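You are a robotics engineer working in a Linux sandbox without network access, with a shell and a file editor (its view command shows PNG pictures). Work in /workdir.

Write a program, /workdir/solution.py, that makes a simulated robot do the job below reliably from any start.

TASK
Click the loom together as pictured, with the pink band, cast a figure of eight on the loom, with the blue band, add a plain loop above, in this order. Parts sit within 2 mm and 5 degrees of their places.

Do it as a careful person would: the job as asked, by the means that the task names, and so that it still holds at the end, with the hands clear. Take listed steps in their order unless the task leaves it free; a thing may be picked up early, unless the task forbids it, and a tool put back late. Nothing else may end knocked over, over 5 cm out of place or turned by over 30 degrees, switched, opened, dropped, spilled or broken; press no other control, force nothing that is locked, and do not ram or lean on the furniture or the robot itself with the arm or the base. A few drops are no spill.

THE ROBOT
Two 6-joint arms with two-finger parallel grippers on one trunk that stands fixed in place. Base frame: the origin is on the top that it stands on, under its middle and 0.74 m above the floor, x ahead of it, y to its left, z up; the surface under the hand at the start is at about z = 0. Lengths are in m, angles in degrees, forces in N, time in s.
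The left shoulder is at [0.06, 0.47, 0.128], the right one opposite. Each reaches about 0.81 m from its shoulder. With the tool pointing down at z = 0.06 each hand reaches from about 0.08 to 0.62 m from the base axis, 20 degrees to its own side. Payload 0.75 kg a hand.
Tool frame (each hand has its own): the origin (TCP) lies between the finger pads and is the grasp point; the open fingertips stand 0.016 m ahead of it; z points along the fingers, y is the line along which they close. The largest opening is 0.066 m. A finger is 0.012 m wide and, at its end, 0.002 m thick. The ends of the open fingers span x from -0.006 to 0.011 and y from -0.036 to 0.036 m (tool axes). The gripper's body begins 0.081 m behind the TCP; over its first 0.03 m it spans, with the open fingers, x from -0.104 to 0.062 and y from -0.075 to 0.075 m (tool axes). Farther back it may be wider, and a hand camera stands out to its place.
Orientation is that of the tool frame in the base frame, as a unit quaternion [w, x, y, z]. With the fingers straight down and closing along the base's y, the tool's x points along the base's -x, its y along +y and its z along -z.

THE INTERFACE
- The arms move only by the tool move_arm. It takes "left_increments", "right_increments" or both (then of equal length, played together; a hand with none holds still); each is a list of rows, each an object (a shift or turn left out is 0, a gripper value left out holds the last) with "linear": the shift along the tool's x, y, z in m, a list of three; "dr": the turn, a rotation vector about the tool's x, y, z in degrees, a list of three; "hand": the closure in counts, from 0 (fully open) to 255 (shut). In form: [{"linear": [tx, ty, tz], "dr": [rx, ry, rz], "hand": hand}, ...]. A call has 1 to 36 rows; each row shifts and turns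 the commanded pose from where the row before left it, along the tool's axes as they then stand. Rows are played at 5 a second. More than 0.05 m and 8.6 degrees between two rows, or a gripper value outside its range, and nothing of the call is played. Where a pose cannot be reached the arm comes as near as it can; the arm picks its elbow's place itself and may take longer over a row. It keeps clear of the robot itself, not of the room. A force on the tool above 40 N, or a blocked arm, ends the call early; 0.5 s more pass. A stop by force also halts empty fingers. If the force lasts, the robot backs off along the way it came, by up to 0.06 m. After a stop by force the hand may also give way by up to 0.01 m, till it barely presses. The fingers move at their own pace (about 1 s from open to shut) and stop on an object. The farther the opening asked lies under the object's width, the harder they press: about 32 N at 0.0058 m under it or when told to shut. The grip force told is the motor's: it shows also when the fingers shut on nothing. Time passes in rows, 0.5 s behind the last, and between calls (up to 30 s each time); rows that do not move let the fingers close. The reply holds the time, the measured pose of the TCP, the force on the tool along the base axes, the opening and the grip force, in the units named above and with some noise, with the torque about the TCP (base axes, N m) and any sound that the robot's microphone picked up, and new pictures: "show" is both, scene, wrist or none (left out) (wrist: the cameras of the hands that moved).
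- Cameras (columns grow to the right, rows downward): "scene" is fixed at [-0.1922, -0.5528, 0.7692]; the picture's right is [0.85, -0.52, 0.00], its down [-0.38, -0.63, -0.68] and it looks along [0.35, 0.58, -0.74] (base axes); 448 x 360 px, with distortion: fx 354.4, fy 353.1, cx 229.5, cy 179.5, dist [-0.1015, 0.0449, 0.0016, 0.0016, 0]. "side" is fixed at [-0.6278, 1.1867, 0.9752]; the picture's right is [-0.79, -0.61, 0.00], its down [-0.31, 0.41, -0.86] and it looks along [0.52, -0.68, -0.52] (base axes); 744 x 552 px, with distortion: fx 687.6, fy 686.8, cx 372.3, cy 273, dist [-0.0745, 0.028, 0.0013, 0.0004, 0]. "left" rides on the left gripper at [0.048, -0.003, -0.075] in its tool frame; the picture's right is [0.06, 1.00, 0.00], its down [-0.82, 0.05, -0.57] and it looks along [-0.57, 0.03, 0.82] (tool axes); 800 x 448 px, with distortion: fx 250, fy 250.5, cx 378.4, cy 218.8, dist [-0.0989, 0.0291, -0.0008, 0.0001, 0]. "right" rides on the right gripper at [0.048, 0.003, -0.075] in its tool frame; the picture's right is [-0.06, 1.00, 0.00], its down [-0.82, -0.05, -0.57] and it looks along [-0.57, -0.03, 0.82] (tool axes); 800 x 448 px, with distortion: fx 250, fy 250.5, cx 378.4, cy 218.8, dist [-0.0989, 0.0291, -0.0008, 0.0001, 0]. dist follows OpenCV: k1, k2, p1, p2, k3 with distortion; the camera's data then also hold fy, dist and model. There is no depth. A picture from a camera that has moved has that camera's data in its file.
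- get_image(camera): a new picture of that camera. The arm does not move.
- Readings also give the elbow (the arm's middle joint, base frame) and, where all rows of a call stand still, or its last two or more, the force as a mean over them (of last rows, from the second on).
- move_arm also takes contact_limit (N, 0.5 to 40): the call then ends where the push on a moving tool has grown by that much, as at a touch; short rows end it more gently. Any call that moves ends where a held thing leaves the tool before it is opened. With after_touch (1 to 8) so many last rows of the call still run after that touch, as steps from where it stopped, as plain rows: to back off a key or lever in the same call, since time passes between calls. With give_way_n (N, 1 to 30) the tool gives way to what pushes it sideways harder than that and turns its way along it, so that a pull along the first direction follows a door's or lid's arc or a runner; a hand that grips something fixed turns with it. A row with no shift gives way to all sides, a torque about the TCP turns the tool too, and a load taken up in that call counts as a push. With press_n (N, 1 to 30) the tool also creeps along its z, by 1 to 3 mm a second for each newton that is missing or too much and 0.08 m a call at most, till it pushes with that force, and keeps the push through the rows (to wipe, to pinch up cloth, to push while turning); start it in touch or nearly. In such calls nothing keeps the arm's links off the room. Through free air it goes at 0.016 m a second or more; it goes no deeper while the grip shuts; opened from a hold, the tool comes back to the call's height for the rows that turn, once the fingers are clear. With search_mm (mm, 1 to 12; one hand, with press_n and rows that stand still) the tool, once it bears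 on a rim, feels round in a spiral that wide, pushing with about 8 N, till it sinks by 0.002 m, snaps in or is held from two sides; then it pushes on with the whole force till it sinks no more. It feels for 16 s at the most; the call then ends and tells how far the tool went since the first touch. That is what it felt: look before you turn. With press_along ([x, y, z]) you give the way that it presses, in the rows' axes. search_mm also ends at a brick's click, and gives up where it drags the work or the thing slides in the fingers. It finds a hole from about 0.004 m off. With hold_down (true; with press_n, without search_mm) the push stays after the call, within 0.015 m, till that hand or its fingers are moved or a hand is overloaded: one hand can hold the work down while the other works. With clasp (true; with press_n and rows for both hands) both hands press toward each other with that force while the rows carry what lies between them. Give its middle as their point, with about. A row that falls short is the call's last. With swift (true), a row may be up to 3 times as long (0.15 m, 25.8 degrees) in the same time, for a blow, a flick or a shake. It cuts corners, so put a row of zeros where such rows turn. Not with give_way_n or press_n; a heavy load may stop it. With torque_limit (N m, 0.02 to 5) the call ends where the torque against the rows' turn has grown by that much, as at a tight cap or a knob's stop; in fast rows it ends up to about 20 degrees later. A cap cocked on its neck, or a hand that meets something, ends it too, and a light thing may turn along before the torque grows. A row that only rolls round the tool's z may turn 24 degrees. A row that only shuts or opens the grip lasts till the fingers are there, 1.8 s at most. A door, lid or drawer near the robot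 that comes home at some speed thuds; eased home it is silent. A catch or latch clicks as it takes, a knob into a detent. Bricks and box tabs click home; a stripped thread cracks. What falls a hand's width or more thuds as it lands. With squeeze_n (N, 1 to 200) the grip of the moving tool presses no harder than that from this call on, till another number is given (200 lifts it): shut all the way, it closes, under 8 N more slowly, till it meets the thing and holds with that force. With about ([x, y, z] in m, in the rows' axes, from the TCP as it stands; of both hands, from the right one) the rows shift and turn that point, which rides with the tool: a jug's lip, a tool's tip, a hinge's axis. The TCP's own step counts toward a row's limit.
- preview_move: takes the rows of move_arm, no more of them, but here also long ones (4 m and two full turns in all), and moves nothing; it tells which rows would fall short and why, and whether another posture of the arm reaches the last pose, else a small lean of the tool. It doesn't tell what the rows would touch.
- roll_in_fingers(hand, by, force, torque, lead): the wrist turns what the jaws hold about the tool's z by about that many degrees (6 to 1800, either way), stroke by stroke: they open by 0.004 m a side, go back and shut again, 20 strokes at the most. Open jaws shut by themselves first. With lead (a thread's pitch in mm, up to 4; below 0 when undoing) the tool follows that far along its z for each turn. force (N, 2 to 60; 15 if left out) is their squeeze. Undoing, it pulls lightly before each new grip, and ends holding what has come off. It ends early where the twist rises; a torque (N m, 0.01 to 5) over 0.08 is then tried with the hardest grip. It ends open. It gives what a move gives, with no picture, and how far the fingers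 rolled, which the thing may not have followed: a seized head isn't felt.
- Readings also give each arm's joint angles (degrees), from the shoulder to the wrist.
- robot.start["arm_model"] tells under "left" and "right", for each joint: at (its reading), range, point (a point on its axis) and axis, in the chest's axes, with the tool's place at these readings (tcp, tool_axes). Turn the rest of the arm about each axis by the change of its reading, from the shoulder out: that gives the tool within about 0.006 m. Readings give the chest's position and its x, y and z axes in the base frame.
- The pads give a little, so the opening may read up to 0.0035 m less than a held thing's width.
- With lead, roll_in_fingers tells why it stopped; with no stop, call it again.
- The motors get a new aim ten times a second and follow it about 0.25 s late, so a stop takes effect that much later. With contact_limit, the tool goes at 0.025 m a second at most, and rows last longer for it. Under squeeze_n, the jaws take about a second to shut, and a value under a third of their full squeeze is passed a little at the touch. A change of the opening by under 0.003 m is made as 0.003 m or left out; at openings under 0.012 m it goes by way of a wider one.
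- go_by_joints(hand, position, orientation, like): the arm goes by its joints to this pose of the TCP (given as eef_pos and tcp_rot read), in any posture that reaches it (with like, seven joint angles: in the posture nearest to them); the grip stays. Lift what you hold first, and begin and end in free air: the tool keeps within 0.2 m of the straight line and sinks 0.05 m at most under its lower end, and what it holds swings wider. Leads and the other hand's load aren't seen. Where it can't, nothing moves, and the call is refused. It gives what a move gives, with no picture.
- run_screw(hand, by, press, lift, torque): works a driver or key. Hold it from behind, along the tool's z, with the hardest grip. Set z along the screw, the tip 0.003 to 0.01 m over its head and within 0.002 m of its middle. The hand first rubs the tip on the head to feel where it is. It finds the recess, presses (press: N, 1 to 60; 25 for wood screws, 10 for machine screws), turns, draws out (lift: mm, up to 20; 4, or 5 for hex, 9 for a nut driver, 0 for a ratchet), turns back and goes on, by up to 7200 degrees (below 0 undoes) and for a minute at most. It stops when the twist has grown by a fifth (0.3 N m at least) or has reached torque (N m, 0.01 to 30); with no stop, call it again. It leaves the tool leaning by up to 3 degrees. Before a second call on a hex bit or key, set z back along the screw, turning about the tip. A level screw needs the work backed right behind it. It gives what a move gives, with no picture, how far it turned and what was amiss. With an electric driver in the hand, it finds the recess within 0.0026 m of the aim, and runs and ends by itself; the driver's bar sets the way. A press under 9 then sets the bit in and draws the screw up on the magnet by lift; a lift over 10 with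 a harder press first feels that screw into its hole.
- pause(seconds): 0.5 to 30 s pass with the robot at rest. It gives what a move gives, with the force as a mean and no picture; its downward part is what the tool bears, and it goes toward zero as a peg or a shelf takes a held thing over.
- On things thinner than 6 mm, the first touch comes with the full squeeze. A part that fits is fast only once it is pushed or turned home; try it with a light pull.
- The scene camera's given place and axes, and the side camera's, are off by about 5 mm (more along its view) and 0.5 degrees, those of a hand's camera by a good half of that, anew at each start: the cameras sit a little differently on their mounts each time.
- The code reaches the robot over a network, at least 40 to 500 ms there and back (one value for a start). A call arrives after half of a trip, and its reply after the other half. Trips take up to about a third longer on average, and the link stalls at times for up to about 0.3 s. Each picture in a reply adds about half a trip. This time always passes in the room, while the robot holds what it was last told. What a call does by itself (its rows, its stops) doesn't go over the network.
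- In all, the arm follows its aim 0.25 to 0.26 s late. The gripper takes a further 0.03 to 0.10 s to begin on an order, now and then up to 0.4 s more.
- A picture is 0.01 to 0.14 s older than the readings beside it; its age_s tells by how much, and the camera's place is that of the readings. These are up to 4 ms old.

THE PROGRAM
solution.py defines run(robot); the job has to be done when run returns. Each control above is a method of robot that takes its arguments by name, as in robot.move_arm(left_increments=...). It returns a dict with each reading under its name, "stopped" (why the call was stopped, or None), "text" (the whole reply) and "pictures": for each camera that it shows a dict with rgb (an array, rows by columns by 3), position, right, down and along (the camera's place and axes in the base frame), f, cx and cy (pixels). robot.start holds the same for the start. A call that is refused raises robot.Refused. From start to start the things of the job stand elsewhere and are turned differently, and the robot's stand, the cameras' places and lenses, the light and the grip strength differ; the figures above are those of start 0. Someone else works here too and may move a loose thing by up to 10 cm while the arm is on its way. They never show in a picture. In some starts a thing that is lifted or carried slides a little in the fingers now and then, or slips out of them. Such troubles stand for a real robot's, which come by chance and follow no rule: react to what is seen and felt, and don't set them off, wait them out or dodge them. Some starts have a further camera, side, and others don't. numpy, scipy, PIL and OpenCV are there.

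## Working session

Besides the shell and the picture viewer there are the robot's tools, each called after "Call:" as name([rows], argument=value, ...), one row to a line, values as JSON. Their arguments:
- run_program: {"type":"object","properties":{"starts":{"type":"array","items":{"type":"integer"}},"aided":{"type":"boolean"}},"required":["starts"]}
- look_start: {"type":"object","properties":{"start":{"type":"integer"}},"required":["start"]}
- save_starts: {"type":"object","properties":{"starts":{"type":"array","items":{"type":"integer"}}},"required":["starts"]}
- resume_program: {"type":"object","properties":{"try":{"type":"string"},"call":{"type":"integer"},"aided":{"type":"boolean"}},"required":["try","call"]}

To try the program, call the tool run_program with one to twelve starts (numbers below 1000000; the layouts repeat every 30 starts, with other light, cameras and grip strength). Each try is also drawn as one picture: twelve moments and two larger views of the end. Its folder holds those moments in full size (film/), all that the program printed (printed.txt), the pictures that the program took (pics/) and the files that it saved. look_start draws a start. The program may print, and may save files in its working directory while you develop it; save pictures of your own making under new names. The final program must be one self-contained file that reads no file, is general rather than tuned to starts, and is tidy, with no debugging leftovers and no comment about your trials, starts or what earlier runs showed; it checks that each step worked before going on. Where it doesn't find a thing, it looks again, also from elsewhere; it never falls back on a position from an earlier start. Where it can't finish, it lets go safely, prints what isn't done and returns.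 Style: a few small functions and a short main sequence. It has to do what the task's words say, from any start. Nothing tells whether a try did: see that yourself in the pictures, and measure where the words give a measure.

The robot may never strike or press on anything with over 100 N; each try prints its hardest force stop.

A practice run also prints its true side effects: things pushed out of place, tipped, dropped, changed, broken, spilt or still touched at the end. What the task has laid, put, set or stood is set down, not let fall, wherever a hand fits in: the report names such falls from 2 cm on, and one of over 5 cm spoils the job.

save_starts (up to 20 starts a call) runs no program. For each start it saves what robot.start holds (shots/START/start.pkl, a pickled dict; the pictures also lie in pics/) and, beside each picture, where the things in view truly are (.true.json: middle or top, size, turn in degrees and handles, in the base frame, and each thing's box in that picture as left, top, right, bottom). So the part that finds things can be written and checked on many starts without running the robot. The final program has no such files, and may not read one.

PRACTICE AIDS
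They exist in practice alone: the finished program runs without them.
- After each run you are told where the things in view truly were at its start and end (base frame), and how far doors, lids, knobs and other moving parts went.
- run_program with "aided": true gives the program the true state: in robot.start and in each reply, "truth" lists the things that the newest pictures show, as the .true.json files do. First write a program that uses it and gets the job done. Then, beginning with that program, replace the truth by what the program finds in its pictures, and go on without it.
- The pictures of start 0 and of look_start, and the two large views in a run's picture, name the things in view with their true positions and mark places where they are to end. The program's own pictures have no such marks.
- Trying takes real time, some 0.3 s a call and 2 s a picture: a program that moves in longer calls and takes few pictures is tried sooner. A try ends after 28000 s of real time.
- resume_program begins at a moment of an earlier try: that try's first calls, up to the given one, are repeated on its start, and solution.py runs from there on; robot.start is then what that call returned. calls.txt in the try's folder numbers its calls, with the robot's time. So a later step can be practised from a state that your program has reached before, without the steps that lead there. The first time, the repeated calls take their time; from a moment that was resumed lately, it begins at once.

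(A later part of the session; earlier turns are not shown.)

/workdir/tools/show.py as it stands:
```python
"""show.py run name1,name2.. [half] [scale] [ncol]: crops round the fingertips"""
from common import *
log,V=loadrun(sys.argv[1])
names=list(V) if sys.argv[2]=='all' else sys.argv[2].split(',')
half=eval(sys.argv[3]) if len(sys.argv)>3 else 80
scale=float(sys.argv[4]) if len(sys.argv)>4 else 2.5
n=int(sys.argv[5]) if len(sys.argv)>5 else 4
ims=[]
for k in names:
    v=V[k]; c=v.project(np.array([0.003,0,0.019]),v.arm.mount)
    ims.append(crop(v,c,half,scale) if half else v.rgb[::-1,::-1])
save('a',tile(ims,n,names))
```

Call:
run_program(starts=[0,3,4,5,6,8,9,10,11,13,17,21], aided=true)

```text
start 0: the program ran to its end; ended at 532 s after 255 calls; force stops 1, the hardest at 40 N; side effects: none; picture: runs/041_start0/film.png
truly, at the start (base frame, m): cross piece middle [0.259, -0.112, 0.005], turned -147.0 degrees; cross piece middle [0.063, -0.325, 0.005], turned 63.0 degrees; cross piece middle [0.353, -0.039, 0.005], turned -43.0 degrees; cross piece middle [0.254, -0.192, 0.005], turned 102.0 degrees; peg bar middle [0.09, 0.2, 0.004], turned 172.0 degrees; peg bar middle [0.325, 0.124, 0.004], turned -117.0 degrees; peg bar middle [0.196, 0.273, 0.004], turned -77.0 degrees; peg bar middle [0.254, 0.211, 0.004], turned 84.0 degrees; loom board middle [0.185, -0.03, 0.009], turned -90.0 degrees; cast-on chart middle [0.449, -0.25, 0.089], turned -90.0 degrees; leaflet middle [0.505, 0.191, 0.133], turned -93.0 degrees
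truly, at the end (base frame, m): cross piece middle [0.259, -0.112, 0.005], turned -147.0 degrees; cross piece middle [0.063, -0.325, 0.005], turned 63.0 degrees; cross piece middle [0.427, -0.071, 0.005], turned -39.0 degrees; cross piece middle [0.254, -0.192, 0.005], turned 102.0 degrees; peg bar middle [0.09, 0.2, 0.004], turned 172.0 degrees; peg bar middle [0.325, 0.124, 0.004], turned -117.0 degrees; peg bar middle [0.196, 0.273, 0.004], turned -77.0 degrees; peg bar middle [0.254, 0.211, 0.004], turned 84.0 degrees; loom board middle [0.185, -0.03, 0.009], turned -90.0 degrees; cast-on chart middle [0.449, -0.25, 0.089], turned -90.0 degrees; notebook middle [0.485, -0.59, 0.007], turned -82.0 degrees; leaflet middle [0.505, 0.191, 0.133], turned -93.0 degrees
Stopped, as the right arm was stopped (stopped in row 33 (right hand): the force on the tool passed its limit at 40 N (the readings are from after the stop); the commanded pose is now the measured one). Not done: cross piece 1, cross piece 2, cross piece 3, cross piece 4, peg bar 1, peg bar 2, peg bar 3, peg bar 4, the pink figure of eight, the blue loop.
cpu 39 calls 255 t 532

start 3: the program ran to its end; ended at 2068 s after 789 calls; force stops 0; side effects: none; picture: runs/041_start3/film.png
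truly, at the start (base frame, m): cross piece middle [0.365, -0.222, 0.005], turned -135.0 degrees; cross piece middle [0.441, -0.213, 0.005], turned -27.0 degrees; cross piece middle [0.063, -0.197, 0.005], turned -14.0 degrees; cross piece middle [0.403, -0.315, 0.005], turned 155.0 degrees; peg bar middle [0.353, 0.03, 0.004], turned 128.0 degrees; peg bar middle [0.17, 0.121, 0.004], turned -58.0 degrees; peg bar middle [0.35, 0.182, 0.004], turned 92.0 degrees; peg bar middle [0.124, -0.074, 0.004], turned 177.0 degrees; loom board middle [0.285, -0.13, 0.009], turned -90.0 degrees; cast-on chart middle [0.549, -0.35, 0.089], turned -90.0 degrees; leaflet middle [0.61, 0.037, 0.133], turned -89.0 degrees
truly, at the end (base frame, m): cross piece middle [0.285, -0.1, 0.019], turned 90.0 degrees; cross piece middle [0.441, -0.213, 0.005], turned -27.0 degrees; cross piece middle [0.285, -0.04, 0.019], turned -90.0 degrees; cross piece middle [0.285, -0.16, 0.019], turned 90.0 degrees; peg bar middle [0.353, 0.03, 0.004], turned 128.0 degrees; peg bar middle [0.17, 0.121, 0.004], turned -58.0 degrees; peg bar middle [0.35, 0.182, 0.004], turned 92.0 degrees; peg bar middle [0.124, -0.074, 0.004], turned 177.0 degrees; loom board middle [0.285, -0.13, 0.009], turned -90.0 degrees; cast-on chart middle [0.549, -0.35, 0.089], turned -90.0 degrees
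Stopped, as no cross piece was within reach. Not done: cross piece 4, peg bar 1, peg bar 2, peg bar 3, peg bar 4, the pink figure of eight, the blue loop.
cpu 82 calls 789 t 2068

start 4: the program ran to its end; ended at 2435 s after 1423 calls; force stops 0; side effects: none; picture: runs/041_start4/film.png
truly, at the start (base frame, m): cross piece middle [0.109, -0.275, 0.005], turned -168.0 degrees; cross piece middle [0.325, -0.079, 0.005], turned -87.0 degrees; cross piece middle [0.387, 0.051, 0.005], turned -165.0 degrees; cross piece middle [0.358, -0.15, 0.005], turned 139.0 degrees; peg bar middle [0.235, 0.34, 0.004], turned -115.0 degrees; peg bar middle [0.381, 0.211, 0.004], turned 111.0 degrees; peg bar middle [0.111, 0.2, 0.004], turned -3.0 degrees; peg bar middle [0.236, 0.221, 0.004], turned -24.0 degrees; loom board middle [0.235, 0.02, 0.009], turned -90.0 degrees; cast-on chart middle [0.499, -0.2, 0.089], turned -90.0 degrees; leaflet middle [0.542, 0.216, 0.133], turned -89.0 degrees
truly, at the end (base frame, m): cross piece middle [0.235, -0.07, 0.019], turned 90.0 degrees; cross piece middle [0.235, 0.05, 0.019], turned 90.0 degrees; cross piece middle [0.235, 0.11, 0.019], turned 90.0 degrees; cross piece middle [0.235, -0.01, 0.019], turned 90.0 degrees; peg bar middle [0.235, 0.34, 0.004], turned -115.0 degrees; peg bar middle [0.381, 0.211, 0.004], turned 111.0 degrees; peg bar middle [0.084, 0.262, 0.004], turned -3.0 degrees; peg bar middle [0.252, 0.08, 0.026], turned 90.0 degrees; loom board middle [0.235, 0.02, 0.009], turned -90.0 degrees; notebook middle [0.535, -0.54, 0.007], turned -82.0 degrees; leaflet middle [0.542, 0.216, 0.133], turned -89.0 degrees; cast-on chart middle [0.499, -0.2, 0.089], turned -90.0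 degrees
TROUBLE 216 the left arm was stopped (stopped in row 3 (left hand): the held thing left the tool; the commanded pose is now the measured one) w=0.0000
TROUBLE 582 the right arm did not get where it should w=0.0338
TROUBLE 642 the right arm did not get where it should w=0.0338
TROUBLE 701 the right arm did not get where it should w=0.0338
TROUBLE 760 the right arm did not get where it should w=0.0338
TROUBLE 819 the right arm did not get where it should w=0.0338
TROUBLE 877 the right arm did not get where it should w=0.0338
TROUBLE 935 the right arm did not get where it should w=0.0338
TROUBLE 993 the right arm did not get where it should w=0.0338
TROUBLE 1051 the right arm did not get where it should w=0.0338
TROUBLE 1109 the right arm did not get where it should w=0.0338
TROUBLE 1167 the right arm did not get where it should w=0.0338
TROUBLE 1225 the right arm did not get where it should w=0.0338
TROUBLE 1284 the right arm did not get where it should w=0.0338
TROUBLE 1342 the right arm did not get where it should w=0.0338
TROUBLE 1400 the right arm did not get where it should w=0.0338
Stopped, as no peg bar could be brought to its seat. Not done: peg bar 2, peg bar 3, peg bar 4, the pink figure of eight, the blue loop.
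cpu 225 calls 1423 t 2434

start 5: the program ran to its end; ended at 639 s after 293 calls; force stops 1, the hardest at 42 N; side effects: none; picture: runs/041_start5/film.png
truly, at the start (base frame, m): cross piece middle [0.336, -0.202, 0.005], turned -152.0 degrees; cross piece middle [0.384, -0.126, 0.005], turned 164.0 degrees; cross piece middle [0.388, 0.143, 0.005], turned -76.0 degrees; cross piece middle [0.431, -0.176, 0.005], turned -40.0 degrees; peg bar middle [0.087, 0.13, 0.004], turned -131.0 degrees; peg bar middle [0.232, 0.246, 0.004], turned 150.0 degrees; peg bar middle [0.256, 0.353, 0.004], turned 11.0 degrees; peg bar middle [0.386, 0.21, 0.004], turned -13.0 degrees; loom board middle [0.285, 0.02, 0.009], turned -90.0 degrees; cast-on chart middle [0.549, -0.2, 0.089], turned -90.0 degrees; leaflet middle [0.598, 0.263, 0.133], turned -93.0 degrees
truly, at the end (base frame, m): cross piece middle [0.336, -0.202, 0.005], turned -152.0 degrees; cross piece middle [0.384, -0.126, 0.005], turned 164.0 degrees; cross piece middle [0.388, 0.143, 0.005], turned -76.0 degrees; cross piece middle [0.431, -0.176, 0.005], turned -40.0 degrees; peg bar middle [0.087, 0.13, 0.004], turned -131.0 degrees; peg bar middle [0.232, 0.246, 0.004], turned 150.0 degrees; peg bar middle [0.256, 0.353, 0.004], turned 11.0 degrees; peg bar middle [0.386, 0.21, 0.004], turned -13.0 degrees; loom board middle [0.285, 0.02, 0.009], turned -90.0 degrees; notebook middle [0.585, -0.54, 0.007], turned -82.0 degrees; leaflet middle [0.598, 0.263, 0.133], turned -93.0 degrees; cast-on chart middle [0.549, -0.2, 0.089], turned -90.0 degrees
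Stopped, as the right arm was stopped (stopped in row 16 (right hand): the force on the tool passed its limit at 42 N (the readings are from after the stop); the commanded pose is now the measured one). Not done: cross piece 1, cross piece 2, cross piece 3, cross piece 4, peg bar 1, peg bar 2, peg bar 3, peg bar 4, the pink figure of eight, the blue loop.
cpu 42 calls 293 t 639

start 6: the program ran to its end; ended at 672 s after 303 calls; force stops 0; side effects: none; picture: runs/041_start6/film.png
truly, at the start (base frame, m): cross piece middle [0.041, -0.154, 0.005], turned 99.0 degrees; cross piece middle [0.138, -0.232, 0.005], turned 178.0 degrees; cross piece middle [0.391, 0.083, 0.005], turned 86.0 degrees; cross piece middle [0.068, -0.335, 0.005], turned -116.0 degrees; peg bar middle [0.319, 0.151, 0.004], turned -34.0 degrees; peg bar middle [0.087, 0.129, 0.004], turned -27.0 degrees; peg bar middle [0.254, 0.329, 0.004], turned -46.0 degrees; peg bar middle [0.408, 0.165, 0.004], turned 91.0 degrees; loom board middle [0.235, 0.02, 0.009], turned -90.0 degrees; blue band middle [0.345, -0.006, 0.015]; leaflet middle [0.532, 0.219, 0.133], turned -88.0 degrees; cast-on chart middle [0.499, -0.2, 0.089], turned -90.0 degrees
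truly, at the end (base frame, m): cross piece middle [0.041, -0.154, 0.005], turned 99.0 degrees; cross piece middle [0.138, -0.232, 0.005], turned 178.0 degrees; cross piece middle [0.391, 0.083, 0.005], turned 86.0 degrees; cross piece middle [0.068, -0.335, 0.005], turned -116.0 degrees; peg bar middle [0.319, 0.151, 0.004], turned -34.0 degrees; peg bar middle [0.087, 0.129, 0.004], turned -27.0 degrees; peg bar middle [0.254, 0.329, 0.004], turned -46.0 degrees; peg bar middle [0.408, 0.165, 0.004], turned 91.0 degrees; loom board middle [0.235, 0.02, 0.009], turned -90.0 degrees; notebook middle [0.535, -0.54, 0.007], turned -82.0 degrees; leaflet middle [0.532, 0.219, 0.133], turned -88.0 degrees; cast-on chart middle [0.499, -0.2, 0.089], turned -90.0 degrees
Stopped, as the right arm was stopped (stopped in row 19 (right hand): the arm was blocked (hand on something outside); the commanded pose is now the measured one). Not done: cross piece 1, cross piece 2, cross piece 3, cross piece 4, peg bar 1, peg bar 2, peg bar 3, peg bar 4, the pink figure of eight, the blue loop.
cpu 43 calls 303 t 672

start 8: the program ran to its end; ended at 2450 s after 1128 calls; force stops 0; side effects: none; picture: runs/041_start8/film.png
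truly, at the start (base frame, m): cross piece middle [0.295, -0.263, 0.005], turned 96.0 degrees; cross piece middle [0.096, -0.175, 0.005], turned -55.0 degrees; cross piece middle [0.301, -0.432, 0.005], turned -24.0 degrees; cross piece middle [0.358, -0.135, 0.005], turned 123.0 degrees; peg bar middle [0.104, 0.066, 0.004], turned -8.0 degrees; peg bar middle [0.218, 0.181, 0.004], turned 32.0 degrees; peg bar middle [0.075, 0.219, 0.004], turned 1.0 degrees; peg bar middle [0.243, 0.077, 0.004], turned -179.0 degrees; pink band middle [0.295, -0.104, 0.015]; loom board middle [0.185, -0.13, 0.009], turned -90.0 degrees; blue band middle [0.295, -0.156, 0.015]; cast-on chart middle [0.449, -0.35, 0.089], turned -90.0 degrees; notebook middle [0.485, -0.69, 0.007], turned -82.0 degrees
truly, at the end (base frame, m): cross piece middle [0.185, -0.16, 0.019], turned -90.0 degrees; cross piece middle [0.185, -0.22, 0.019], turned 90.0 degrees; cross piece middle [0.185, -0.04, 0.019], turned -90.0 degrees; cross piece middle [0.185, -0.1, 0.019], turned -90.0 degrees; peg bar middle [0.168, -0.19, 0.026], turned -90.0 degrees; peg bar middle [0.168, -0.07, 0.026], turned -90.0 degrees; peg bar middle [0.202, -0.19, 0.026], turned -90.0 degrees; peg bar middle [0.202, -0.07, 0.026], turned -90.0 degrees; pink band middle [0.228, -0.309, 0.001]; loom board middle [0.185, -0.13, 0.009], turned -90.0 degrees; cast-on chart middle [0.453, -0.362, 0.089], turned -88.0 degrees; notebook middle [0.485, -0.69, 0.007], turned -82.0 degrees
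TROUBLE 910 a peg bar was missed w=0.0340
Stopped, as the pink band was lost. Not done: the pink figure of eight, the blue loop.
cpu 105 calls 1128 t 2449

start 9: the program ran to its end; ended at 779 s after 316 calls; force stops 1, the hardest at 40 N; side effects: none; picture: runs/041_start9/film.png
truly, at the start (base frame, m): cross piece middle [0.13, -0.055, 0.005], turned 71.0 degrees; cross piece middle [0.272, -0.155, 0.005], turned -75.0 degrees; cross piece middle [0.214, -0.207, 0.005], turned -4.0 degrees; cross piece middle [0.182, -0.333, 0.005], turned 38.0 degrees; peg bar middle [0.146, 0.069, 0.004], turned -86.0 degrees; peg bar middle [0.361, 0.374, 0.004], turned -80.0 degrees; peg bar middle [0.362, 0.087, 0.004], turned 87.0 degrees; peg bar middle [0.155, 0.278, 0.004], turned -1.0 degrees; loom board middle [0.285, 0.07, 0.009], turned -90.0 degrees; cast-on chart middle [0.549, -0.15, 0.089], turned -90.0 degrees; leaflet middle [0.566, 0.294, 0.133], turned -85.0 degrees
truly, at the end (base frame, m): cross piece middle [0.13, -0.055, 0.005], turned 71.0 degrees; cross piece middle [0.272, -0.155, 0.005], turned -75.0 degrees; cross piece middle [0.214, -0.207, 0.005], turned -4.0 degrees; cross piece middle [0.182, -0.333, 0.005], turned 38.0 degrees; peg bar middle [0.146, 0.069, 0.004], turned -86.0 degrees; peg bar middle [0.361, 0.374, 0.004], turned -80.0 degrees; peg bar middle [0.362, 0.087, 0.004], turned 87.0 degrees; peg bar middle [0.155, 0.278, 0.004], turned -1.0 degrees; loom board middle [0.285, 0.07, 0.009], turned -90.0 degrees; leaflet middle [0.566, 0.294, 0.133], turned -85.0 degrees; notebook middle [0.585, -0.49, 0.007], turned -82.0 degrees
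Stopped, as the right arm was stopped (stopped in row 11 (right hand): the force on the tool passed its limit at 40 N (the readings are from after the stop); the commanded pose is now the measured one). Not done: cross piece 1, cross piece 2, cross piece 3, cross piece 4, peg bar 1, peg bar 2, peg bar 3, peg bar 4, the pink figure of eight, the blue loop.
cpu 43 calls 316 t 779

start 10: the program ran to its end; ended at 778 s after 307 calls; force stops 1, the hardest at 44 N; side effects: none; picture: runs/041_start10/film.png
truly, at the start (base frame, m): cross piece middle [0.296, -0.178, 0.005], turned -109.0 degrees; cross piece middle [0.391, -0.088, 0.005], turned 1.0 degrees; cross piece middle [0.207, -0.291, 0.005], turned -25.0 degrees; cross piece middle [0.41, -0.022, 0.005], turned 135.0 degrees; peg bar middle [0.164, 0.223, 0.004], turned -75.0 degrees; peg bar middle [0.354, 0.087, 0.004], turned -101.0 degrees; peg bar middle [0.334, 0.334, 0.004], turned -118.0 degrees; peg bar middle [0.245, 0.333, 0.004], turned 69.0 degrees; loom board middle [0.285, 0.07, 0.009], turned -90.0 degrees; cast-on chart middle [0.549, -0.15, 0.089], turned -90.0 degrees; leaflet middle [0.547, 0.279, 0.133], turned -79.0 degrees
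truly, at the end (base frame, m): cross piece middle [0.296, -0.178, 0.005], turned -109.0 degrees; cross piece middle [0.391, -0.088, 0.005], turned 1.0 degrees; cross piece middle [0.207, -0.291, 0.005], turned -25.0 degrees; cross piece middle [0.41, -0.022, 0.005], turned 135.0 degrees; peg bar middle [0.164, 0.223, 0.004], turned -75.0 degrees; peg bar middle [0.354, 0.087, 0.004], turned -101.0 degrees; peg bar middle [0.334, 0.334, 0.004], turned -118.0 degrees; peg bar middle [0.245, 0.333, 0.004], turned 69.0 degrees; loom board middle [0.285, 0.07, 0.009], turned -90.0 degrees; leaflet middle [0.547, 0.279, 0.133], turned -79.0 degrees; notebook middle [0.585, -0.49, 0.007], turned -82.0 degrees
Stopped, as the right arm was stopped (stopped in row 10 (right hand): the force on the tool passed its limit at 44 N (the readings are from after the stop); the commanded pose is now the measured one). Not done: cross piece 1, cross piece 2, cross piece 3, cross piece 4, peg bar 1, peg bar 2, peg bar 3, peg bar 4, the pink figure of eight, the blue loop.
cpu 45 calls 307 t 778

start 11: the program ran to its end; ended at 797 s after 302 calls; force stops 1, the hardest at 56 N; side effects: none; picture: runs/041_start11/film.png
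truly, at the start (base frame, m): cross piece middle [-0.006, -0.332, 0.005], turned -10.0 degrees; cross piece middle [0.227, -0.297, 0.005], turned -65.0 degrees; cross piece middle [0.278, -0.406, 0.005], turned 163.0 degrees; cross piece middle [0.264, -0.111, 0.005], turned -173.0 degrees; peg bar middle [0.288, 0.113, 0.004], turned 154.0 degrees; peg bar middle [0.04, 0.122, 0.004], turned 10.0 degrees; peg bar middle [0.146, 0.218, 0.004], turned 180.0 degrees; peg bar middle [0.221, 0.324, 0.004], turned -3.0 degrees; loom board middle [0.185, -0.03, 0.009], turned -90.0 degrees; leaflet middle [0.503, 0.145, 0.133], turned -90.0 degrees; cast-on chart middle [0.449, -0.25, 0.089], turned -90.0 degrees; notebook middle [0.485, -0.59, 0.007], turned -82.0 degrees
truly, at the end (base frame, m): cross piece middle [-0.006, -0.332, 0.005], turned -10.0 degrees; cross piece middle [0.227, -0.297, 0.005], turned -65.0 degrees; cross piece middle [0.278, -0.406, 0.005], turned 163.0 degrees; cross piece middle [0.264, -0.111, 0.005], turned -173.0 degrees; peg bar middle [0.288, 0.113, 0.004], turned 154.0 degrees; peg bar middle [0.04, 0.122, 0.004], turned 10.0 degrees; peg bar middle [0.146, 0.218, 0.004], turned 180.0 degrees; peg bar middle [0.221, 0.324, 0.004], turned -3.0 degrees; loom board middle [0.185, -0.03, 0.009], turned -90.0 degrees; cast-on chart middle [0.449, -0.25, 0.089], turned -90.0 degrees; notebook middle [0.485, -0.59, 0.007], turned -82.0 degrees; leaflet middle [0.503, 0.145, 0.133], turned -90.0 degrees
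Stopped, as the right arm was stopped (stopped in row 21 (right hand): the force on the tool passed its limit at 56 N (the readings are from after the stop); the commanded pose is now the measured one). Not done: cross piece 1, cross piece 2, cross piece 3, cross piece 4, peg bar 1, peg bar 2, peg bar 3, peg bar 4, the pink figure of eight, the blue loop.
cpu 44 calls 302 t 797

start 13: the program did not end by itself; ended at 316 s after 181 calls; force stops 0; side effects: none; picture: runs/041_start13/film.png
truly, at the start (base frame, m): cross piece middle [0.098, -0.197, 0.005], turned -50.0 degrees; cross piece middle [0.19, 0.066, 0.005], turned 174.0 degrees; cross piece middle [0.373, -0.351, 0.005], turned -33.0 degrees; cross piece middle [0.341, -0.185, 0.005], turned -127.0 degrees; peg bar middle [0.179, 0.199, 0.004], turned -136.0 degrees; peg bar middle [0.23, 0.351, 0.004], turned -117.0 degrees; peg bar middle [0.367, 0.341, 0.004], turned 164.0 degrees; peg bar middle [0.442, 0.188, 0.004], turned 51.0 degrees; loom board middle [0.285, 0.02, 0.009], turned -90.0 degrees; cast-on chart middle [0.549, -0.2, 0.089], turned -90.0 degrees; leaflet middle [0.616, 0.239, 0.133], turned -92.0 degrees
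truly, at the end (base frame, m): cross piece middle [0.098, -0.197, 0.005], turned -50.0 degrees; cross piece middle [0.19, 0.066, 0.005], turned 174.0 degrees; cross piece middle [0.373, -0.351, 0.005], turned -33.0 degrees; cross piece middle [0.341, -0.185, 0.005], turned -127.0 degrees; peg bar middle [0.179, 0.199, 0.004], turned -136.0 degrees; peg bar middle [0.23, 0.351, 0.004], turned -117.0 degrees; peg bar middle [0.367, 0.341, 0.004], turned 164.0 degrees; peg bar middle [0.442, 0.188, 0.004], turned 51.0 degrees; loom board middle [0.285, 0.02, 0.009], turned -90.0 degrees; leaflet middle [0.616, 0.239, 0.133], turned -92.0 degrees; notebook middle [0.585, -0.54, 0.007], turned -82.0 degrees; cast-on chart middle [0.549, -0.2, 0.089], turned -90.0 degrees

start 17: the program ran to its end; ended at 4276 s after 1919 calls; force stops 0; side effects: none; picture: runs/041_start17/film.png
truly, at the start (base frame, m): cross piece middle [0.071, 0.085, 0.005], turned 94.0 degrees; cross piece middle [0.219, -0.256, 0.005], turned -50.0 degrees; cross piece middle [0.031, -0.282, 0.005], turned -73.0 degrees; cross piece middle [0.196, -0.378, 0.005], turned -141.0 degrees; peg bar middle [0.132, 0.283, 0.004], turned 33.0 degrees; peg bar middle [-0.116, 0.087, 0.004], turned 135.0 degrees; peg bar middle [0.302, 0.151, 0.004], turned 79.0 degrees; peg bar middle [0.274, 0.042, 0.004], turned 169.0 degrees; pink band middle [0.245, -0.054, 0.015]; loom board middle [0.135, -0.08, 0.009], turned -90.0 degrees; blue band middle [0.245, -0.106, 0.015]; leaflet middle [0.453, 0.086, 0.133], turned -92.0 degrees; cast-on chart middle [0.399, -0.3, 0.089], turned -90.0 degrees
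truly, at the end (base frame, m): cross piece middle [0.135, 0.01, 0.019], turned 90.0 degrees; cross piece middle [0.219, -0.256, 0.005], turned -50.0 degrees; cross piece middle [0.135, -0.11, 0.019], turned 90.0 degrees; cross piece middle [0.135, -0.05, 0.019], turned -90.0 degrees; peg bar middle [0.132, 0.283, 0.004], turned 33.0 degrees; peg bar middle [-0.116, 0.087, 0.004], turned 135.0 degrees; peg bar middle [0.302, 0.151, 0.004], turned 79.0 degrees; peg bar middle [0.274, 0.042, 0.004], turned 169.0 degrees; pink band middle [0.245, -0.054, 0.015]; loom board middle [0.135, -0.08, 0.009], turned -90.0 degrees; cast-on chart middle [0.399, -0.3, 0.089], turned -90.0 degrees; notebook middle [0.435, -0.64, 0.007], turned -82.0 degrees
TROUBLE 525 a cross piece was missed w=0.0500
TROUBLE 805 a cross piece was missed w=0.0502
TROUBLE 1116 the right arm was stopped (stopped in row 4 (right hand): the held thing left the tool; the commanded pose is now the measured one) w=0.0000
Stopped, as no cross piece was within reach. Not done: cross piece 4, peg bar 1, peg bar 2, peg bar 3, peg bar 4, the pink figure of eight, the blue loop.
cpu 130 calls 1919 t 4276

start 21: the program did not end by itself; ended at 323 s after 149 calls; force stops 0; side effects: none; picture: runs/041_start21/film.png
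truly, at the start (base frame, m): cross piece middle [0.276, -0.155, 0.005], turned 154.0 degrees; cross piece middle [0.337, -0.155, 0.005], turned -150.0 degrees; cross piece middle [0.411, -0.266, 0.005], turned 61.0 degrees; cross piece middle [0.165, -0.117, 0.005], turned -140.0 degrees; peg bar middle [0.107, 0.163, 0.004], turned -101.0 degrees; peg bar middle [0.316, 0.347, 0.004], turned -82.0 degrees; peg bar middle [0.386, 0.251, 0.004], turned 115.0 degrees; peg bar middle [0.193, 0.063, 0.004], turned -58.0 degrees; loom board middle [0.285, 0.07, 0.009], turned -90.0 degrees; leaflet middle [0.61, 0.274, 0.133], turned -87.0 degrees; cast-on chart middle [0.549, -0.15, 0.089], turned -90.0 degrees
truly, at the end (base frame, m): cross piece middle [0.276, -0.155, 0.005], turned 154.0 degrees; cross piece middle [0.337, -0.155, 0.005], turned -150.0 degrees; cross piece middle [0.411, -0.266, 0.005], turned 61.0 degrees; cross piece middle [0.165, -0.117, 0.005], turned -140.0 degrees; peg bar middle [0.107, 0.163, 0.004], turned -101.0 degrees; peg bar middle [0.316, 0.347, 0.004], turned -82.0 degrees; peg bar middle [0.386, 0.251, 0.004], turned 115.0 degrees; peg bar middle [0.193, 0.063, 0.004], turned -58.0 degrees; loom board middle [0.285, 0.07, 0.009], turned -90.0 degrees; leaflet middle [0.61, 0.274, 0.133], turned -87.0 degrees; notebook middle [0.585, -0.49, 0.007], turned -82.0 degrees
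```

```bash
cd /workdir/runs; for s in 0 5 6 13 21; do echo "== $s"; cut -c1-230 041_start$s/dbg.txt | tail -22; done; ls 041_start13; tail -3 041_start13/calls.txt | cut -c1-300; cat 041_start13/printed.txt | tail
```

```text
== 0
  hint [ 256.42 -108.92] 123 (array([ 257.18, -109.77,    4.29]), 123, array([-0., -0.,  1.]))
  recognise ['r17', 'r18'] 1 []
  hint [349.37 -40.19] 47 None
  recognise ['r19', 'r20'] 1 []
  hint [ 250.62 -189.24] -169 None
  recognise ['r21', 'r22'] 0.0043 [0.84 0.69 0.69 0.6 ]
  hint [  60.3  -320.27] 151 (array([  60.49, -321.85,    4.32]), 153, array([ 0., -0.,  1.]))
 search [array([ 0.18, -0.03])]
 search [array([0.2, 0. ])]
 search [array([ 0.2, -0.2])]
 search [array([0., 0.])]
 search [array([0.4, 0. ])]
  recognise ['r28'] 0.0004 [0.9  0.82 0.56 0.61]
  hint [424.54 -70.27] 47 (array([424.64, -68.47,   4.34]), 51, array([0., 0., 1.]))
 search [array([0.2, 0.2])]
 search [array([ 0. , -0.2])]
 search [array([ 0.4, -0.2])]
 search [array([0. , 0.2])]
 search [array([0.4, 0.2])]
 search [array([ 0.2, -0.4])]
 search [array([ 0. , -0.4])]
   [call 253 t=526.7] stopped in row 33 (right hand): the force on the tool passed its limit at 40 N (the readings are from after the stop); the commanded pose is now the measured one []
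== 5
  hint [ 378.15 -127.31] 73 (array([ 378.11, -125.52,    4.35]), 74, array([-0.,  0.,  1.]))
  recognise ['l15', 'l16'] 0.0035 [0.79 0.64 0.65 0.57]
  hint [380.49 141.3 ] -167 (array([383.38, 141.56,   4.38]), -166, array([0., 0., 1.]))
  recognise ['r19', 'r20'] 1 []
  hint [ 423.94 -177.3 ] 47 None
 search [array([0.28, 0.02])]
 search [array([0.2, 0. ])]
 search [array([0.4, 0. ])]
 search [array([0.2, 0.2])]
 search [array([0.4, 0.2])]
 search [array([ 0.2, -0.2])]
 search [array([ 0.4, -0.2])]
 search [array([0., 0.])]
 search [array([0. , 0.2])]
 search [array([ 0. , -0.2])]
 search [array([0.2, 0.4])]
 search [array([0.4, 0.4])]
 search [array([ 0.2, -0.4])]
 search [array([ 0.4, -0.4])]
 search [array([0. , 0.4])]
 search [array([ 0. , -0.4])]
   [call 291 t=634.3] stopped in row 16 (right hand): the force on the tool passed its limit at 42 N (the readings are from after the stop); the commanded pose is now the measured one []
== 6
  hint [ 138.51 -228.64] 88 (array([ 137.17, -230.44,    4.3 ]), 88, array([0., 0., 1.]))
  recognise ['l15', 'l16'] 0.1402 []
  hint [387.1   86.03] 174 None
  recognise ['r19', 'r20'] 0.0047 [0.81 0.68 0.69 0.59]
  hint [  66.68 -331.26] 152 (array([  67.11, -332.68,    4.38]), 154, array([0., 0., 1.]))
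 search [array([0.23, 0.02])]
 search [array([0.2, 0. ])]
 search [array([0.4, 0. ])]
 search [array([0.2, 0.2])]
 search [array([ 0.2, -0.2])]
 search [array([0., 0.])]
 search [array([0.4, 0.2])]
 search [array([ 0.4, -0.2])]
 search [array([0. , 0.2])]
 search [array([ 0. , -0.2])]
 search [array([0.2, 0.4])]
 search [array([0.4, 0.4])]
 search [array([ 0.2, -0.4])]
 search [array([0. , 0.4])]
 search [array([ 0.4, -0.4])]
 search [array([ 0. , -0.4])]
   [call 301 t=668.3] stopped in row 19 (right hand): the arm was blocked (hand on something outside); the commanded pose is now the measured one []
== 13
calib 27 27 57
 search [array([0.28, 0.02])]
  recognise ['r15', 'r16'] 0.0048 [0.86 0.69 0.69 0.54]
  hint [ 341.02 -184.65] 144 (array([ 342.24, -186.63,    4.29]), 144, array([ 0., -0.,  1.]))
  recognise ['r17', 'r18'] 0.0044 [0.82 0.68 0.7  0.6 ]
  hint [  98.96 -200.63] -140 (array([ 100.56, -200.42,    4.35]), -139, array([ 0., -0.,  1.]))
  recognise ['l15', 'l16'] 1 []
  hint [188.59  65.31] 85 None
  recognise ['r19', 'r20'] 0.0051 [0.82 0.68 0.67 0.5 ]
  hint [ 375.5  -353.97] 57 (array([ 375.46, -351.  ,    4.34]), 58, array([-0.,  0.,  1.]))
 search [array([0.28, 0.02])]
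 search [array([0.2, 0. ])]
 search [array([0.4, 0. ])]
 search [array([0.2, 0.2])]
 search [array([0.4, 0.2])]
== 21
calib 28 26 37
 search [array([0.28, 0.07])]
  recognise ['r15', 'r16'] 0.0048 [0.87 0.67 0.66 0.5 ]
  hint [ 162.23 -116.58] 130 (array([ 161.78, -117.58,    4.29]), 131, array([-0., -0.,  1.]))
  recognise ['r17', 'r18'] 0.0046 [0.8  0.65 0.65 0.48]
  hint [ 334.08 -153.67] 122 (array([ 334.56, -155.44,    4.31]), 121, array([-0., -0.,  1.]))
  recognise ['r19', 'r20'] 0.0051 [0.83 0.68 0.65 0.46]
  hint [ 272.47 -155.11] 64 (array([ 272.71, -153.93,    4.32]), 64, array([-0.,  0.,  1.]))
  recognise ['r21', 'r22'] 0.005 [0.8  0.66 0.66 0.56]
  hint [ 406.3  -263.48] 150 (array([ 409.6 , -266.06,    4.34]), 152, array([-0., -0.,  1.]))
 search [array([0.28, 0.07])]
  recognise ['l15', 'l16'] [[0.3, 0.32], [0.24, 0.27], [0.22, 0.26], [0.1, 0.2], [0.1, 0.19]] [0.2, 0.18]
  hint [380. 252.] 112 (array([381.16, 251.04,   4.07]), 115, array([ 0.  ,  1.  , -0.04]))
calls.txt
dbg.txt
film
film.png
pics
printed.txt
solution.py
179 308.6 s preview_move
180 315.2 s move_arm
181 315.9 s move_arm
```

```bash
cd /workdir/tools; cat calls.py t49.py
```

```text
"""calls.py run first last: one line a call"""
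from common import *
log=pickle.load(open(rundir(sys.argv[1])+'/log.pkl','rb'))
for i,(k,kw,o) in enumerate(log['calls']):
    if int(sys.argv[2])<=i+1<=int(sys.argv[3]):
        side='left' if 'left_increments' in kw else 'right'
        if k!='move_arm': print(i+1,k,o['text'][:100].replace('\n',' ')); continue
        extra=[l for l in o['text'].split('\n') if 'short' in l or 'heard' in l or 'stopped' in l or 'reach' in l]
        print(i+1,side[0],len(kw[side+'_increments']),(np.array(o[side+'_eef_pos'])*1e3).round(1),np.delete(o[side+'_joint angles'],2),o[side+'_wrist_force'],o[side+'_width'],[e[:160] for e in extra] or '')
"""replay the commanded way of a call: t49.py run call"""
from common import *
r,n=sys.argv[1],int(sys.argv[2])
log=pickle.load(open(rundir(r)+'/log.pkl','rb')); sc=loadck(r); sc.map_parts()
k,kw,o=log['calls'][n-1]; side='left' if 'left_increments' in kw else 'right'; a=sc.arms[side=='right']
prev=[c for c in log['calls'][:n-1] if c[0]=='move_arm'][-1][2]; a.read(prev); cmd=a.forward(a.joints)
for i,row in enumerate(kw[side+'_increments']):
    cmd=cmd@nudge(np.r_[np.array(row.get('linear',[0,0,0]))/MM,row.get('dr',[0,0,0])]); q=a.backward(cmd); P=a.pose_at(q)
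    pts=carry(P,HAND_HULL); c=pts[:,2]-sc.height_at(pts)
    print(i+1,q.round(),(P[:3,3]/MM).round(),'tilt %.0f'%np.degrees(np.arccos(-P[2,2])),'clear %.0f'%(c.min()/MM),HAND_HULL[c.argmin()]/MM)
a.read(o); print('after',a.joints.round(),a.pose[:3,3]/MM,a.force); print(o['text'][:600])
```

```bash
free -m; cat /sys/fs/cgroup/memory.max /sys/fs/cgroup/memory.peak /sys/fs/cgroup/memory.events 2>/dev/null; dmesg 2>/dev/null | tail -5; df -h /workdir | tail -1; cd /workdir/tools; python show.py 041_start0 r15,r16,r17,r18,r19,r20 0 1 3; python - <<'EOF'
import cv2
im=cv2.imread('/workdir/v/a.png'); cv2.imwrite('/workdir/v/a.png',cv2.resize(im,None,fx=0.75,fy=0.75,interpolation=cv2.INTER_AREA))
EOF
python calls.py 041_start0 250 253 | cut -c1-250;  python calls.py 041_start6 298 301 | cut -c1-250; python calls.py 041_start11 297 300 | cut -c1-250
```

```text
               total        used        free      shared  buff/cache   available
Mem:            3984         351        3508          13         351        3633
Swap:              0           0           0
/dev/vda        252G  4.4G   77G   6% /
250 r 1 [ 202.8 -250.    86.5] [ 47.4 -18.7 139.7  17.1  48.  114.7] [1.8, 2.1, -0.3] 0.0659 
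251 preview_move every row is in reach
252 preview_move every row is in reach
253 r 36 [  82.2 -596.7  130.7] [-67.4 -22.5 136.2  -8.1  93.1   0.7] [0.6, -1.2, -0.1] 0.0659 ['stopped in row 33 (right hand): the force on the tool passed its limit at 40 N (the readings are from after the stop); the commanded pose is now the meas
298 r 1 [ 394.7 -245.3   83.5] [ 26.6  11.4 105.2  17.1  60.4  96.3] [0.4, 1.5, 1.2] 0.066 
299 preview_move every row is in reach
300 preview_move every row is in reach
301 r 36 [ 291.2 -565.5  137.6] [-23.8  -7.5 117.5   1.7  85.   36.9] [-1.0, 0.5, -0.5] 0.066 ['stopped in row 19 (right hand): the arm was blocked (hand on something outside); the commanded pose is now the measured one']
297 preview_move every row is in reach
298 l 17 [272.2 470.  241.4] [  1.2 -28.9 114.8  -1.3  92.5  -1.7] [1.2, 0.9, -2.8] 0.0659 
299 preview_move every row is in reach
300 r 25 [ 248.1 -704.9  115.3] [ -46.7  -16.   131.    -9.1   49.7 -121.4] [-1.6, 0.7, -1.1] 0.0659 ['stopped in row 21 (right hand): the force on the tool passed its limit at 56 N (the readings are from after the stop); the commanded pose is now th
```

View /workdir/v/a.png

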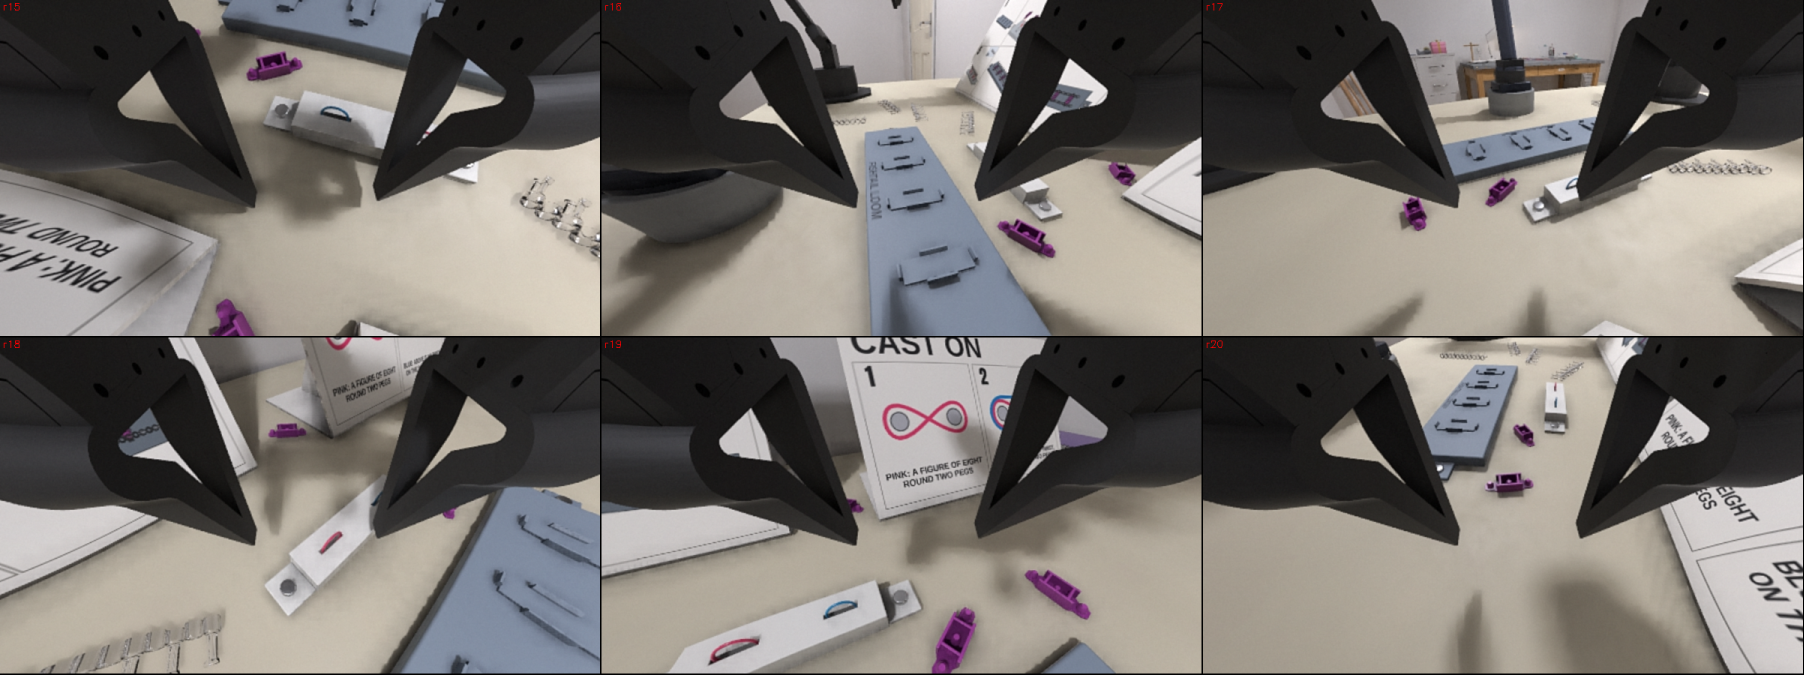

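```bash
cd /workdir/runs; echo == 4; grep -v "search\|tweak\|push\|landed\|in hand\|  down\| ck " 041_start4/dbg.txt | cut -c1-200 | head -62; echo == 3; grep "hint\|cross piece\|AGAIN" 041_start3/dbg.txt | cut -c1-150| tail -18
```

```text
== 4
calib 26 24 42
  recognise ['r15', 'r16'] 0.005 [0.84 0.69 0.71 0.61]
  hint [320.15 -81.92] -177 (array([322.51, -82.54,   4.31]), -177, array([ 0., -0.,  1.]))
  recognise ['r17', 'r18'] 0.0035 [0.82 0.67 0.64 0.58]
  hint [ 353.55 -153.67] 48 (array([ 354.11, -151.7 ,    4.34]), 49, array([0., 0., 1.]))
  recognise ['r19', 'r20'] 0.004 [0.82 0.68 0.68 0.58]
  hint [ 106.07 -274.75] 103 (array([ 106.03, -277.38,    4.33]), 102, array([ 0., -0.,  1.]))
  recognise ['l15', 'l16'] 0.0047 [0.84 0.7  0.71 0.62]
  hint [384.59  49.76] 107 (array([384.06,  47.55,   4.34]), 105, array([0., 0., 1.]))
  recognise ['l17', 'l18'] [[0.23, 0.23], [0.17, 0.19], [0.17, 0.18], [0.09, 0.18], [0.09, 0.18]] [0.12, -0.17]
  hint [234. 218.] -24 (array([236.06, 220.18,   4.19]), 155, array([ 0.  , -1.  , -0.03]))
  recognise ['l19', 'l20'] [[0.26, 0.35], [0.19, 0.14], [0.19, 0.27], [0.07, 0.25], [0.06, 0.25]] [0.04, -0.1]
  hint [234. 336.] -116 (array([236.  , 336.58,   4.15]), 65, array([-0.  , -1.  , -0.03]))
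  recognise ['l21', 'l22'] [[0.14, 0.35], [0.07, 0.28], [0.09, 0.27], [0.04, 0.2], [0.05, 0.2]] [0.01, 0.19]
  hint [378. 208.] 108 (array([379.92, 207.06,   4.05]), 110, array([ 0.  ,  1.  , -0.03]))
  recognise ['l23', 'l24'] [[0.3, 0.32], [0.19, 0.25], [0.19, 0.24], [0.08, 0.19], [0.12, 0.18]] [0.09, -0.05]
  hint [110. 198.] -4 (array([109.89, 199.98,   4.17]), -4, array([ 0.  ,  1.  , -0.03]))
found [('c', array([322.51, -82.54,   4.31])), ('c', array([ 354.11, -151.7 ,    4.34])), ('c', array([ 106.03, -277.38,    4.33])), ('c', array([384.06,  47.55,   4.34])), ('p', array([236.06, 220.18
cross piece 1 left [384.06  47.55] -> [233.96 107.55] -0.0 tilt 0.0 J3 66.0 199
  located l25 212 [-0.22 -1.78 -0.01  0.    0.   -0.39]
   [call 216 t=447.1] stopped in row 3 (left hand): the held thing left the tool; the commanded pose is now the measured one []
TROUBLE 216 the left arm was stopped (stopped in row 3 (left hand): the held thing left the tool; the commanded pose is now the measured one) 0.0 [387.43  47.91  27.03] t_elbow: [-0.032, -0.4671, 0.42
left joints allow a turn about the tool's z of: [330.0, -20.0]
chest position: [-0.0, -0.0, 0.128]
chest axes: [[1.0, 0.0, 0.0], [0.0, 1.0, 0.0], [0.0, 0.0, 1.0]]
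stopped in row 3 (left hand): the held thing left the tool; the commanded pose is now the measured one
  recognise ['l27', 'l28'] 0.0039 [0.83 0.71 0.69 0.61]
  hint [391.99  53.86] 102 (array([391.58,  49.17,   4.34]), 105, array([0., 0., 1.]))
AGAIN the left arm was stopped (stopped in row 3 (left hand): the held thing left the tool; the commanded pose is now the measured one)
cross piece 1 left [391.58  49.17] -> [233.96 107.55] -0.0 tilt 0.0 J3 65.0 277
  located l29 221 [-0.15 -1.38 -0.01  0.    0.   -0.04]
  gripped 0.0127 [-0.02  0.08 -0.66  0.11  0.21  0.04] [-0.74  0.71 -0.19]
   [call 311 t=597.2] None ['heard: snap']
  seated True l31 224 [-0.63 -0.1   1.33 -0.01  0.99  0.  ]
cross piece 1 right [322.51 -82.54] -> [233.71  47.55] -0.0 tilt 0.0 J3 88.0 321
  located r22 214 [-0.14 -0.83 -0.   -0.    0.   -0.41]
  gripped 0.0127 [-0.61 -1.46 -0.56 -0.23  0.1  -0.11] [-1.19 -1.76 -0.01]
   [call 350 t=676.1] None ['heard: snap']
  seated True r24 220 [-0.02  0.64  0.52 -0.5   0.91 -0.25]
cross piece 1 right [ 354.11 -151.7 ] -> [233.46 -12.45] -0.0 tilt 0.0 J3 97.0 357
  located r25 222 [ 0.2  -1.46  0.   -0.    0.   -0.1 ]
  gripped 0.0127 [ 0.48 -0.68  0.26  0.26 -0.02 -0.18] [0.3  0.48 0.04]
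   [call 394 t=752.8] None ['heard: snap']
  seated True r27 225 [-0.22  0.37  0.87 -0.19  0.88  0.07]
cross piece 1 right [ 106.03 -277.38] -> [233.21 -72.45] -0.0 tilt 0.0 J3 149.0 402
  located r28 219 [ 0.76 -1.65  0.   -0.    0.   -0.13]
  gripped 0.0127 [-0.89 -1.2   0.09 -0.04  0.04 -0.35] [-0.33 -0.65 -0.49]
   [call 428 t=812.9] None ['heard: snap']
  seated True r30 215 [ 0.04  0.22  0.24 -0.34  0.99 -0.27]
peg bar 2 left [240.84 230.63] -> [240. 212.] 180.0 tilt 42.0 J3 112.0 472
  located l32 0.087 None
  across [('l33', np.float64(0.25)), ('l34', np.float64(0.195))] [array([-0.53,  0.  ,  0.67,  0.  , -0.58, -0.01]), array([-0.04,  0.  ,  3.03, -0.01, -1.06,  0.  ])]
  gripped 0.0239 [ 0.16 -0.11 -0.75 -0.45 -0.17  0.13] [-0.28 -1.72  1.39]
  put [-0.45 -0.86  1.48  0.48  0.24 -0.27] [-2.4  0.   5.9]
peg bar 1 left [239.15 210.57] -> [250.54  77.48] -90.0 tilt 0.0 J3 126.0 511
  located l36 0.202 [-0.31 -0.05 -0.   -0.   -0.   -0.89]
  gripped 0.0077 [ 1.34  0.31  0.96 -0.42  0.48 -0.07] [ 0.95 -1.64  3.69]
   [call 538 t=983.3] None ['heard: snap']
  seated True l38 0.22 [-0.85 -0.33 -0.84  0.15  0.2  -0.1 ]
peg bar 2 right [110.62 211.45] -> [160.  36.] -90.0 tilt 47.0 J3 75.0 580
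TROUBLE 582 the right arm did not get where it should 0.0338 [112.29 186.7   31.61] 
  recognise ['l41', 'l42'] [[0.34, 0.28], [0.24, 0.08], [0.24, 0.17], [0.13, 0.15], [0.14, 0.15]] [0.01, 0.09]
== 3
  hint [ 443.28 -214.48] 64 None
  hint [128. -76.] 176 (array([129.1 , -76.58,   4.12]), 177, array([ 0.  ,  1.  , -0.03]))
  hint [174. 120.] -56 (array([175.75, 120.03,   4.14]), 122, array([ 0.  , -1.  , -0.03]))
  hint [354.  28.] 128 (array([358.09,  29.29,   3.95]), 128, array([-0.  ,  1.  , -0.03]))
  hint [354. 180.] 92 (array([356.09, 180.27,   4.02]), 92, array([-0.  ,  1.  , -0.03]))
  ck before cross piece 1 361
cross piece 1 right [  65.31 -197.14] -> [289.41 -41.26] -0.0 tilt 0.0 J3 134.0 363
  ck before cross piece 2 397
cross piece 1 right [ 368.52 -223.68] -> [ 289.39 -101.26] -0.0 tilt 0.0 J3 107.0 399
  ck before cross piece 3 432
cross piece 1 right [ 405.89 -315.85] -> [ 289.37 -161.26] -0.0 tilt 0.0 J3 111.0 434
  ck before cross piece 4 472
  hint [ 444.66 -218.56] 64 None
AGAIN the left arm did not get where it should
  hint [ 444.38 -217.97] 64 None
AGAIN no cross piece was within reach
  hint [ 444.53 -210.28] 76 (array([ 443.96, -214.18,    4.37]), 63, array([-0.,  0.,  1.]))
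AGAIN no cross piece was within reach
```

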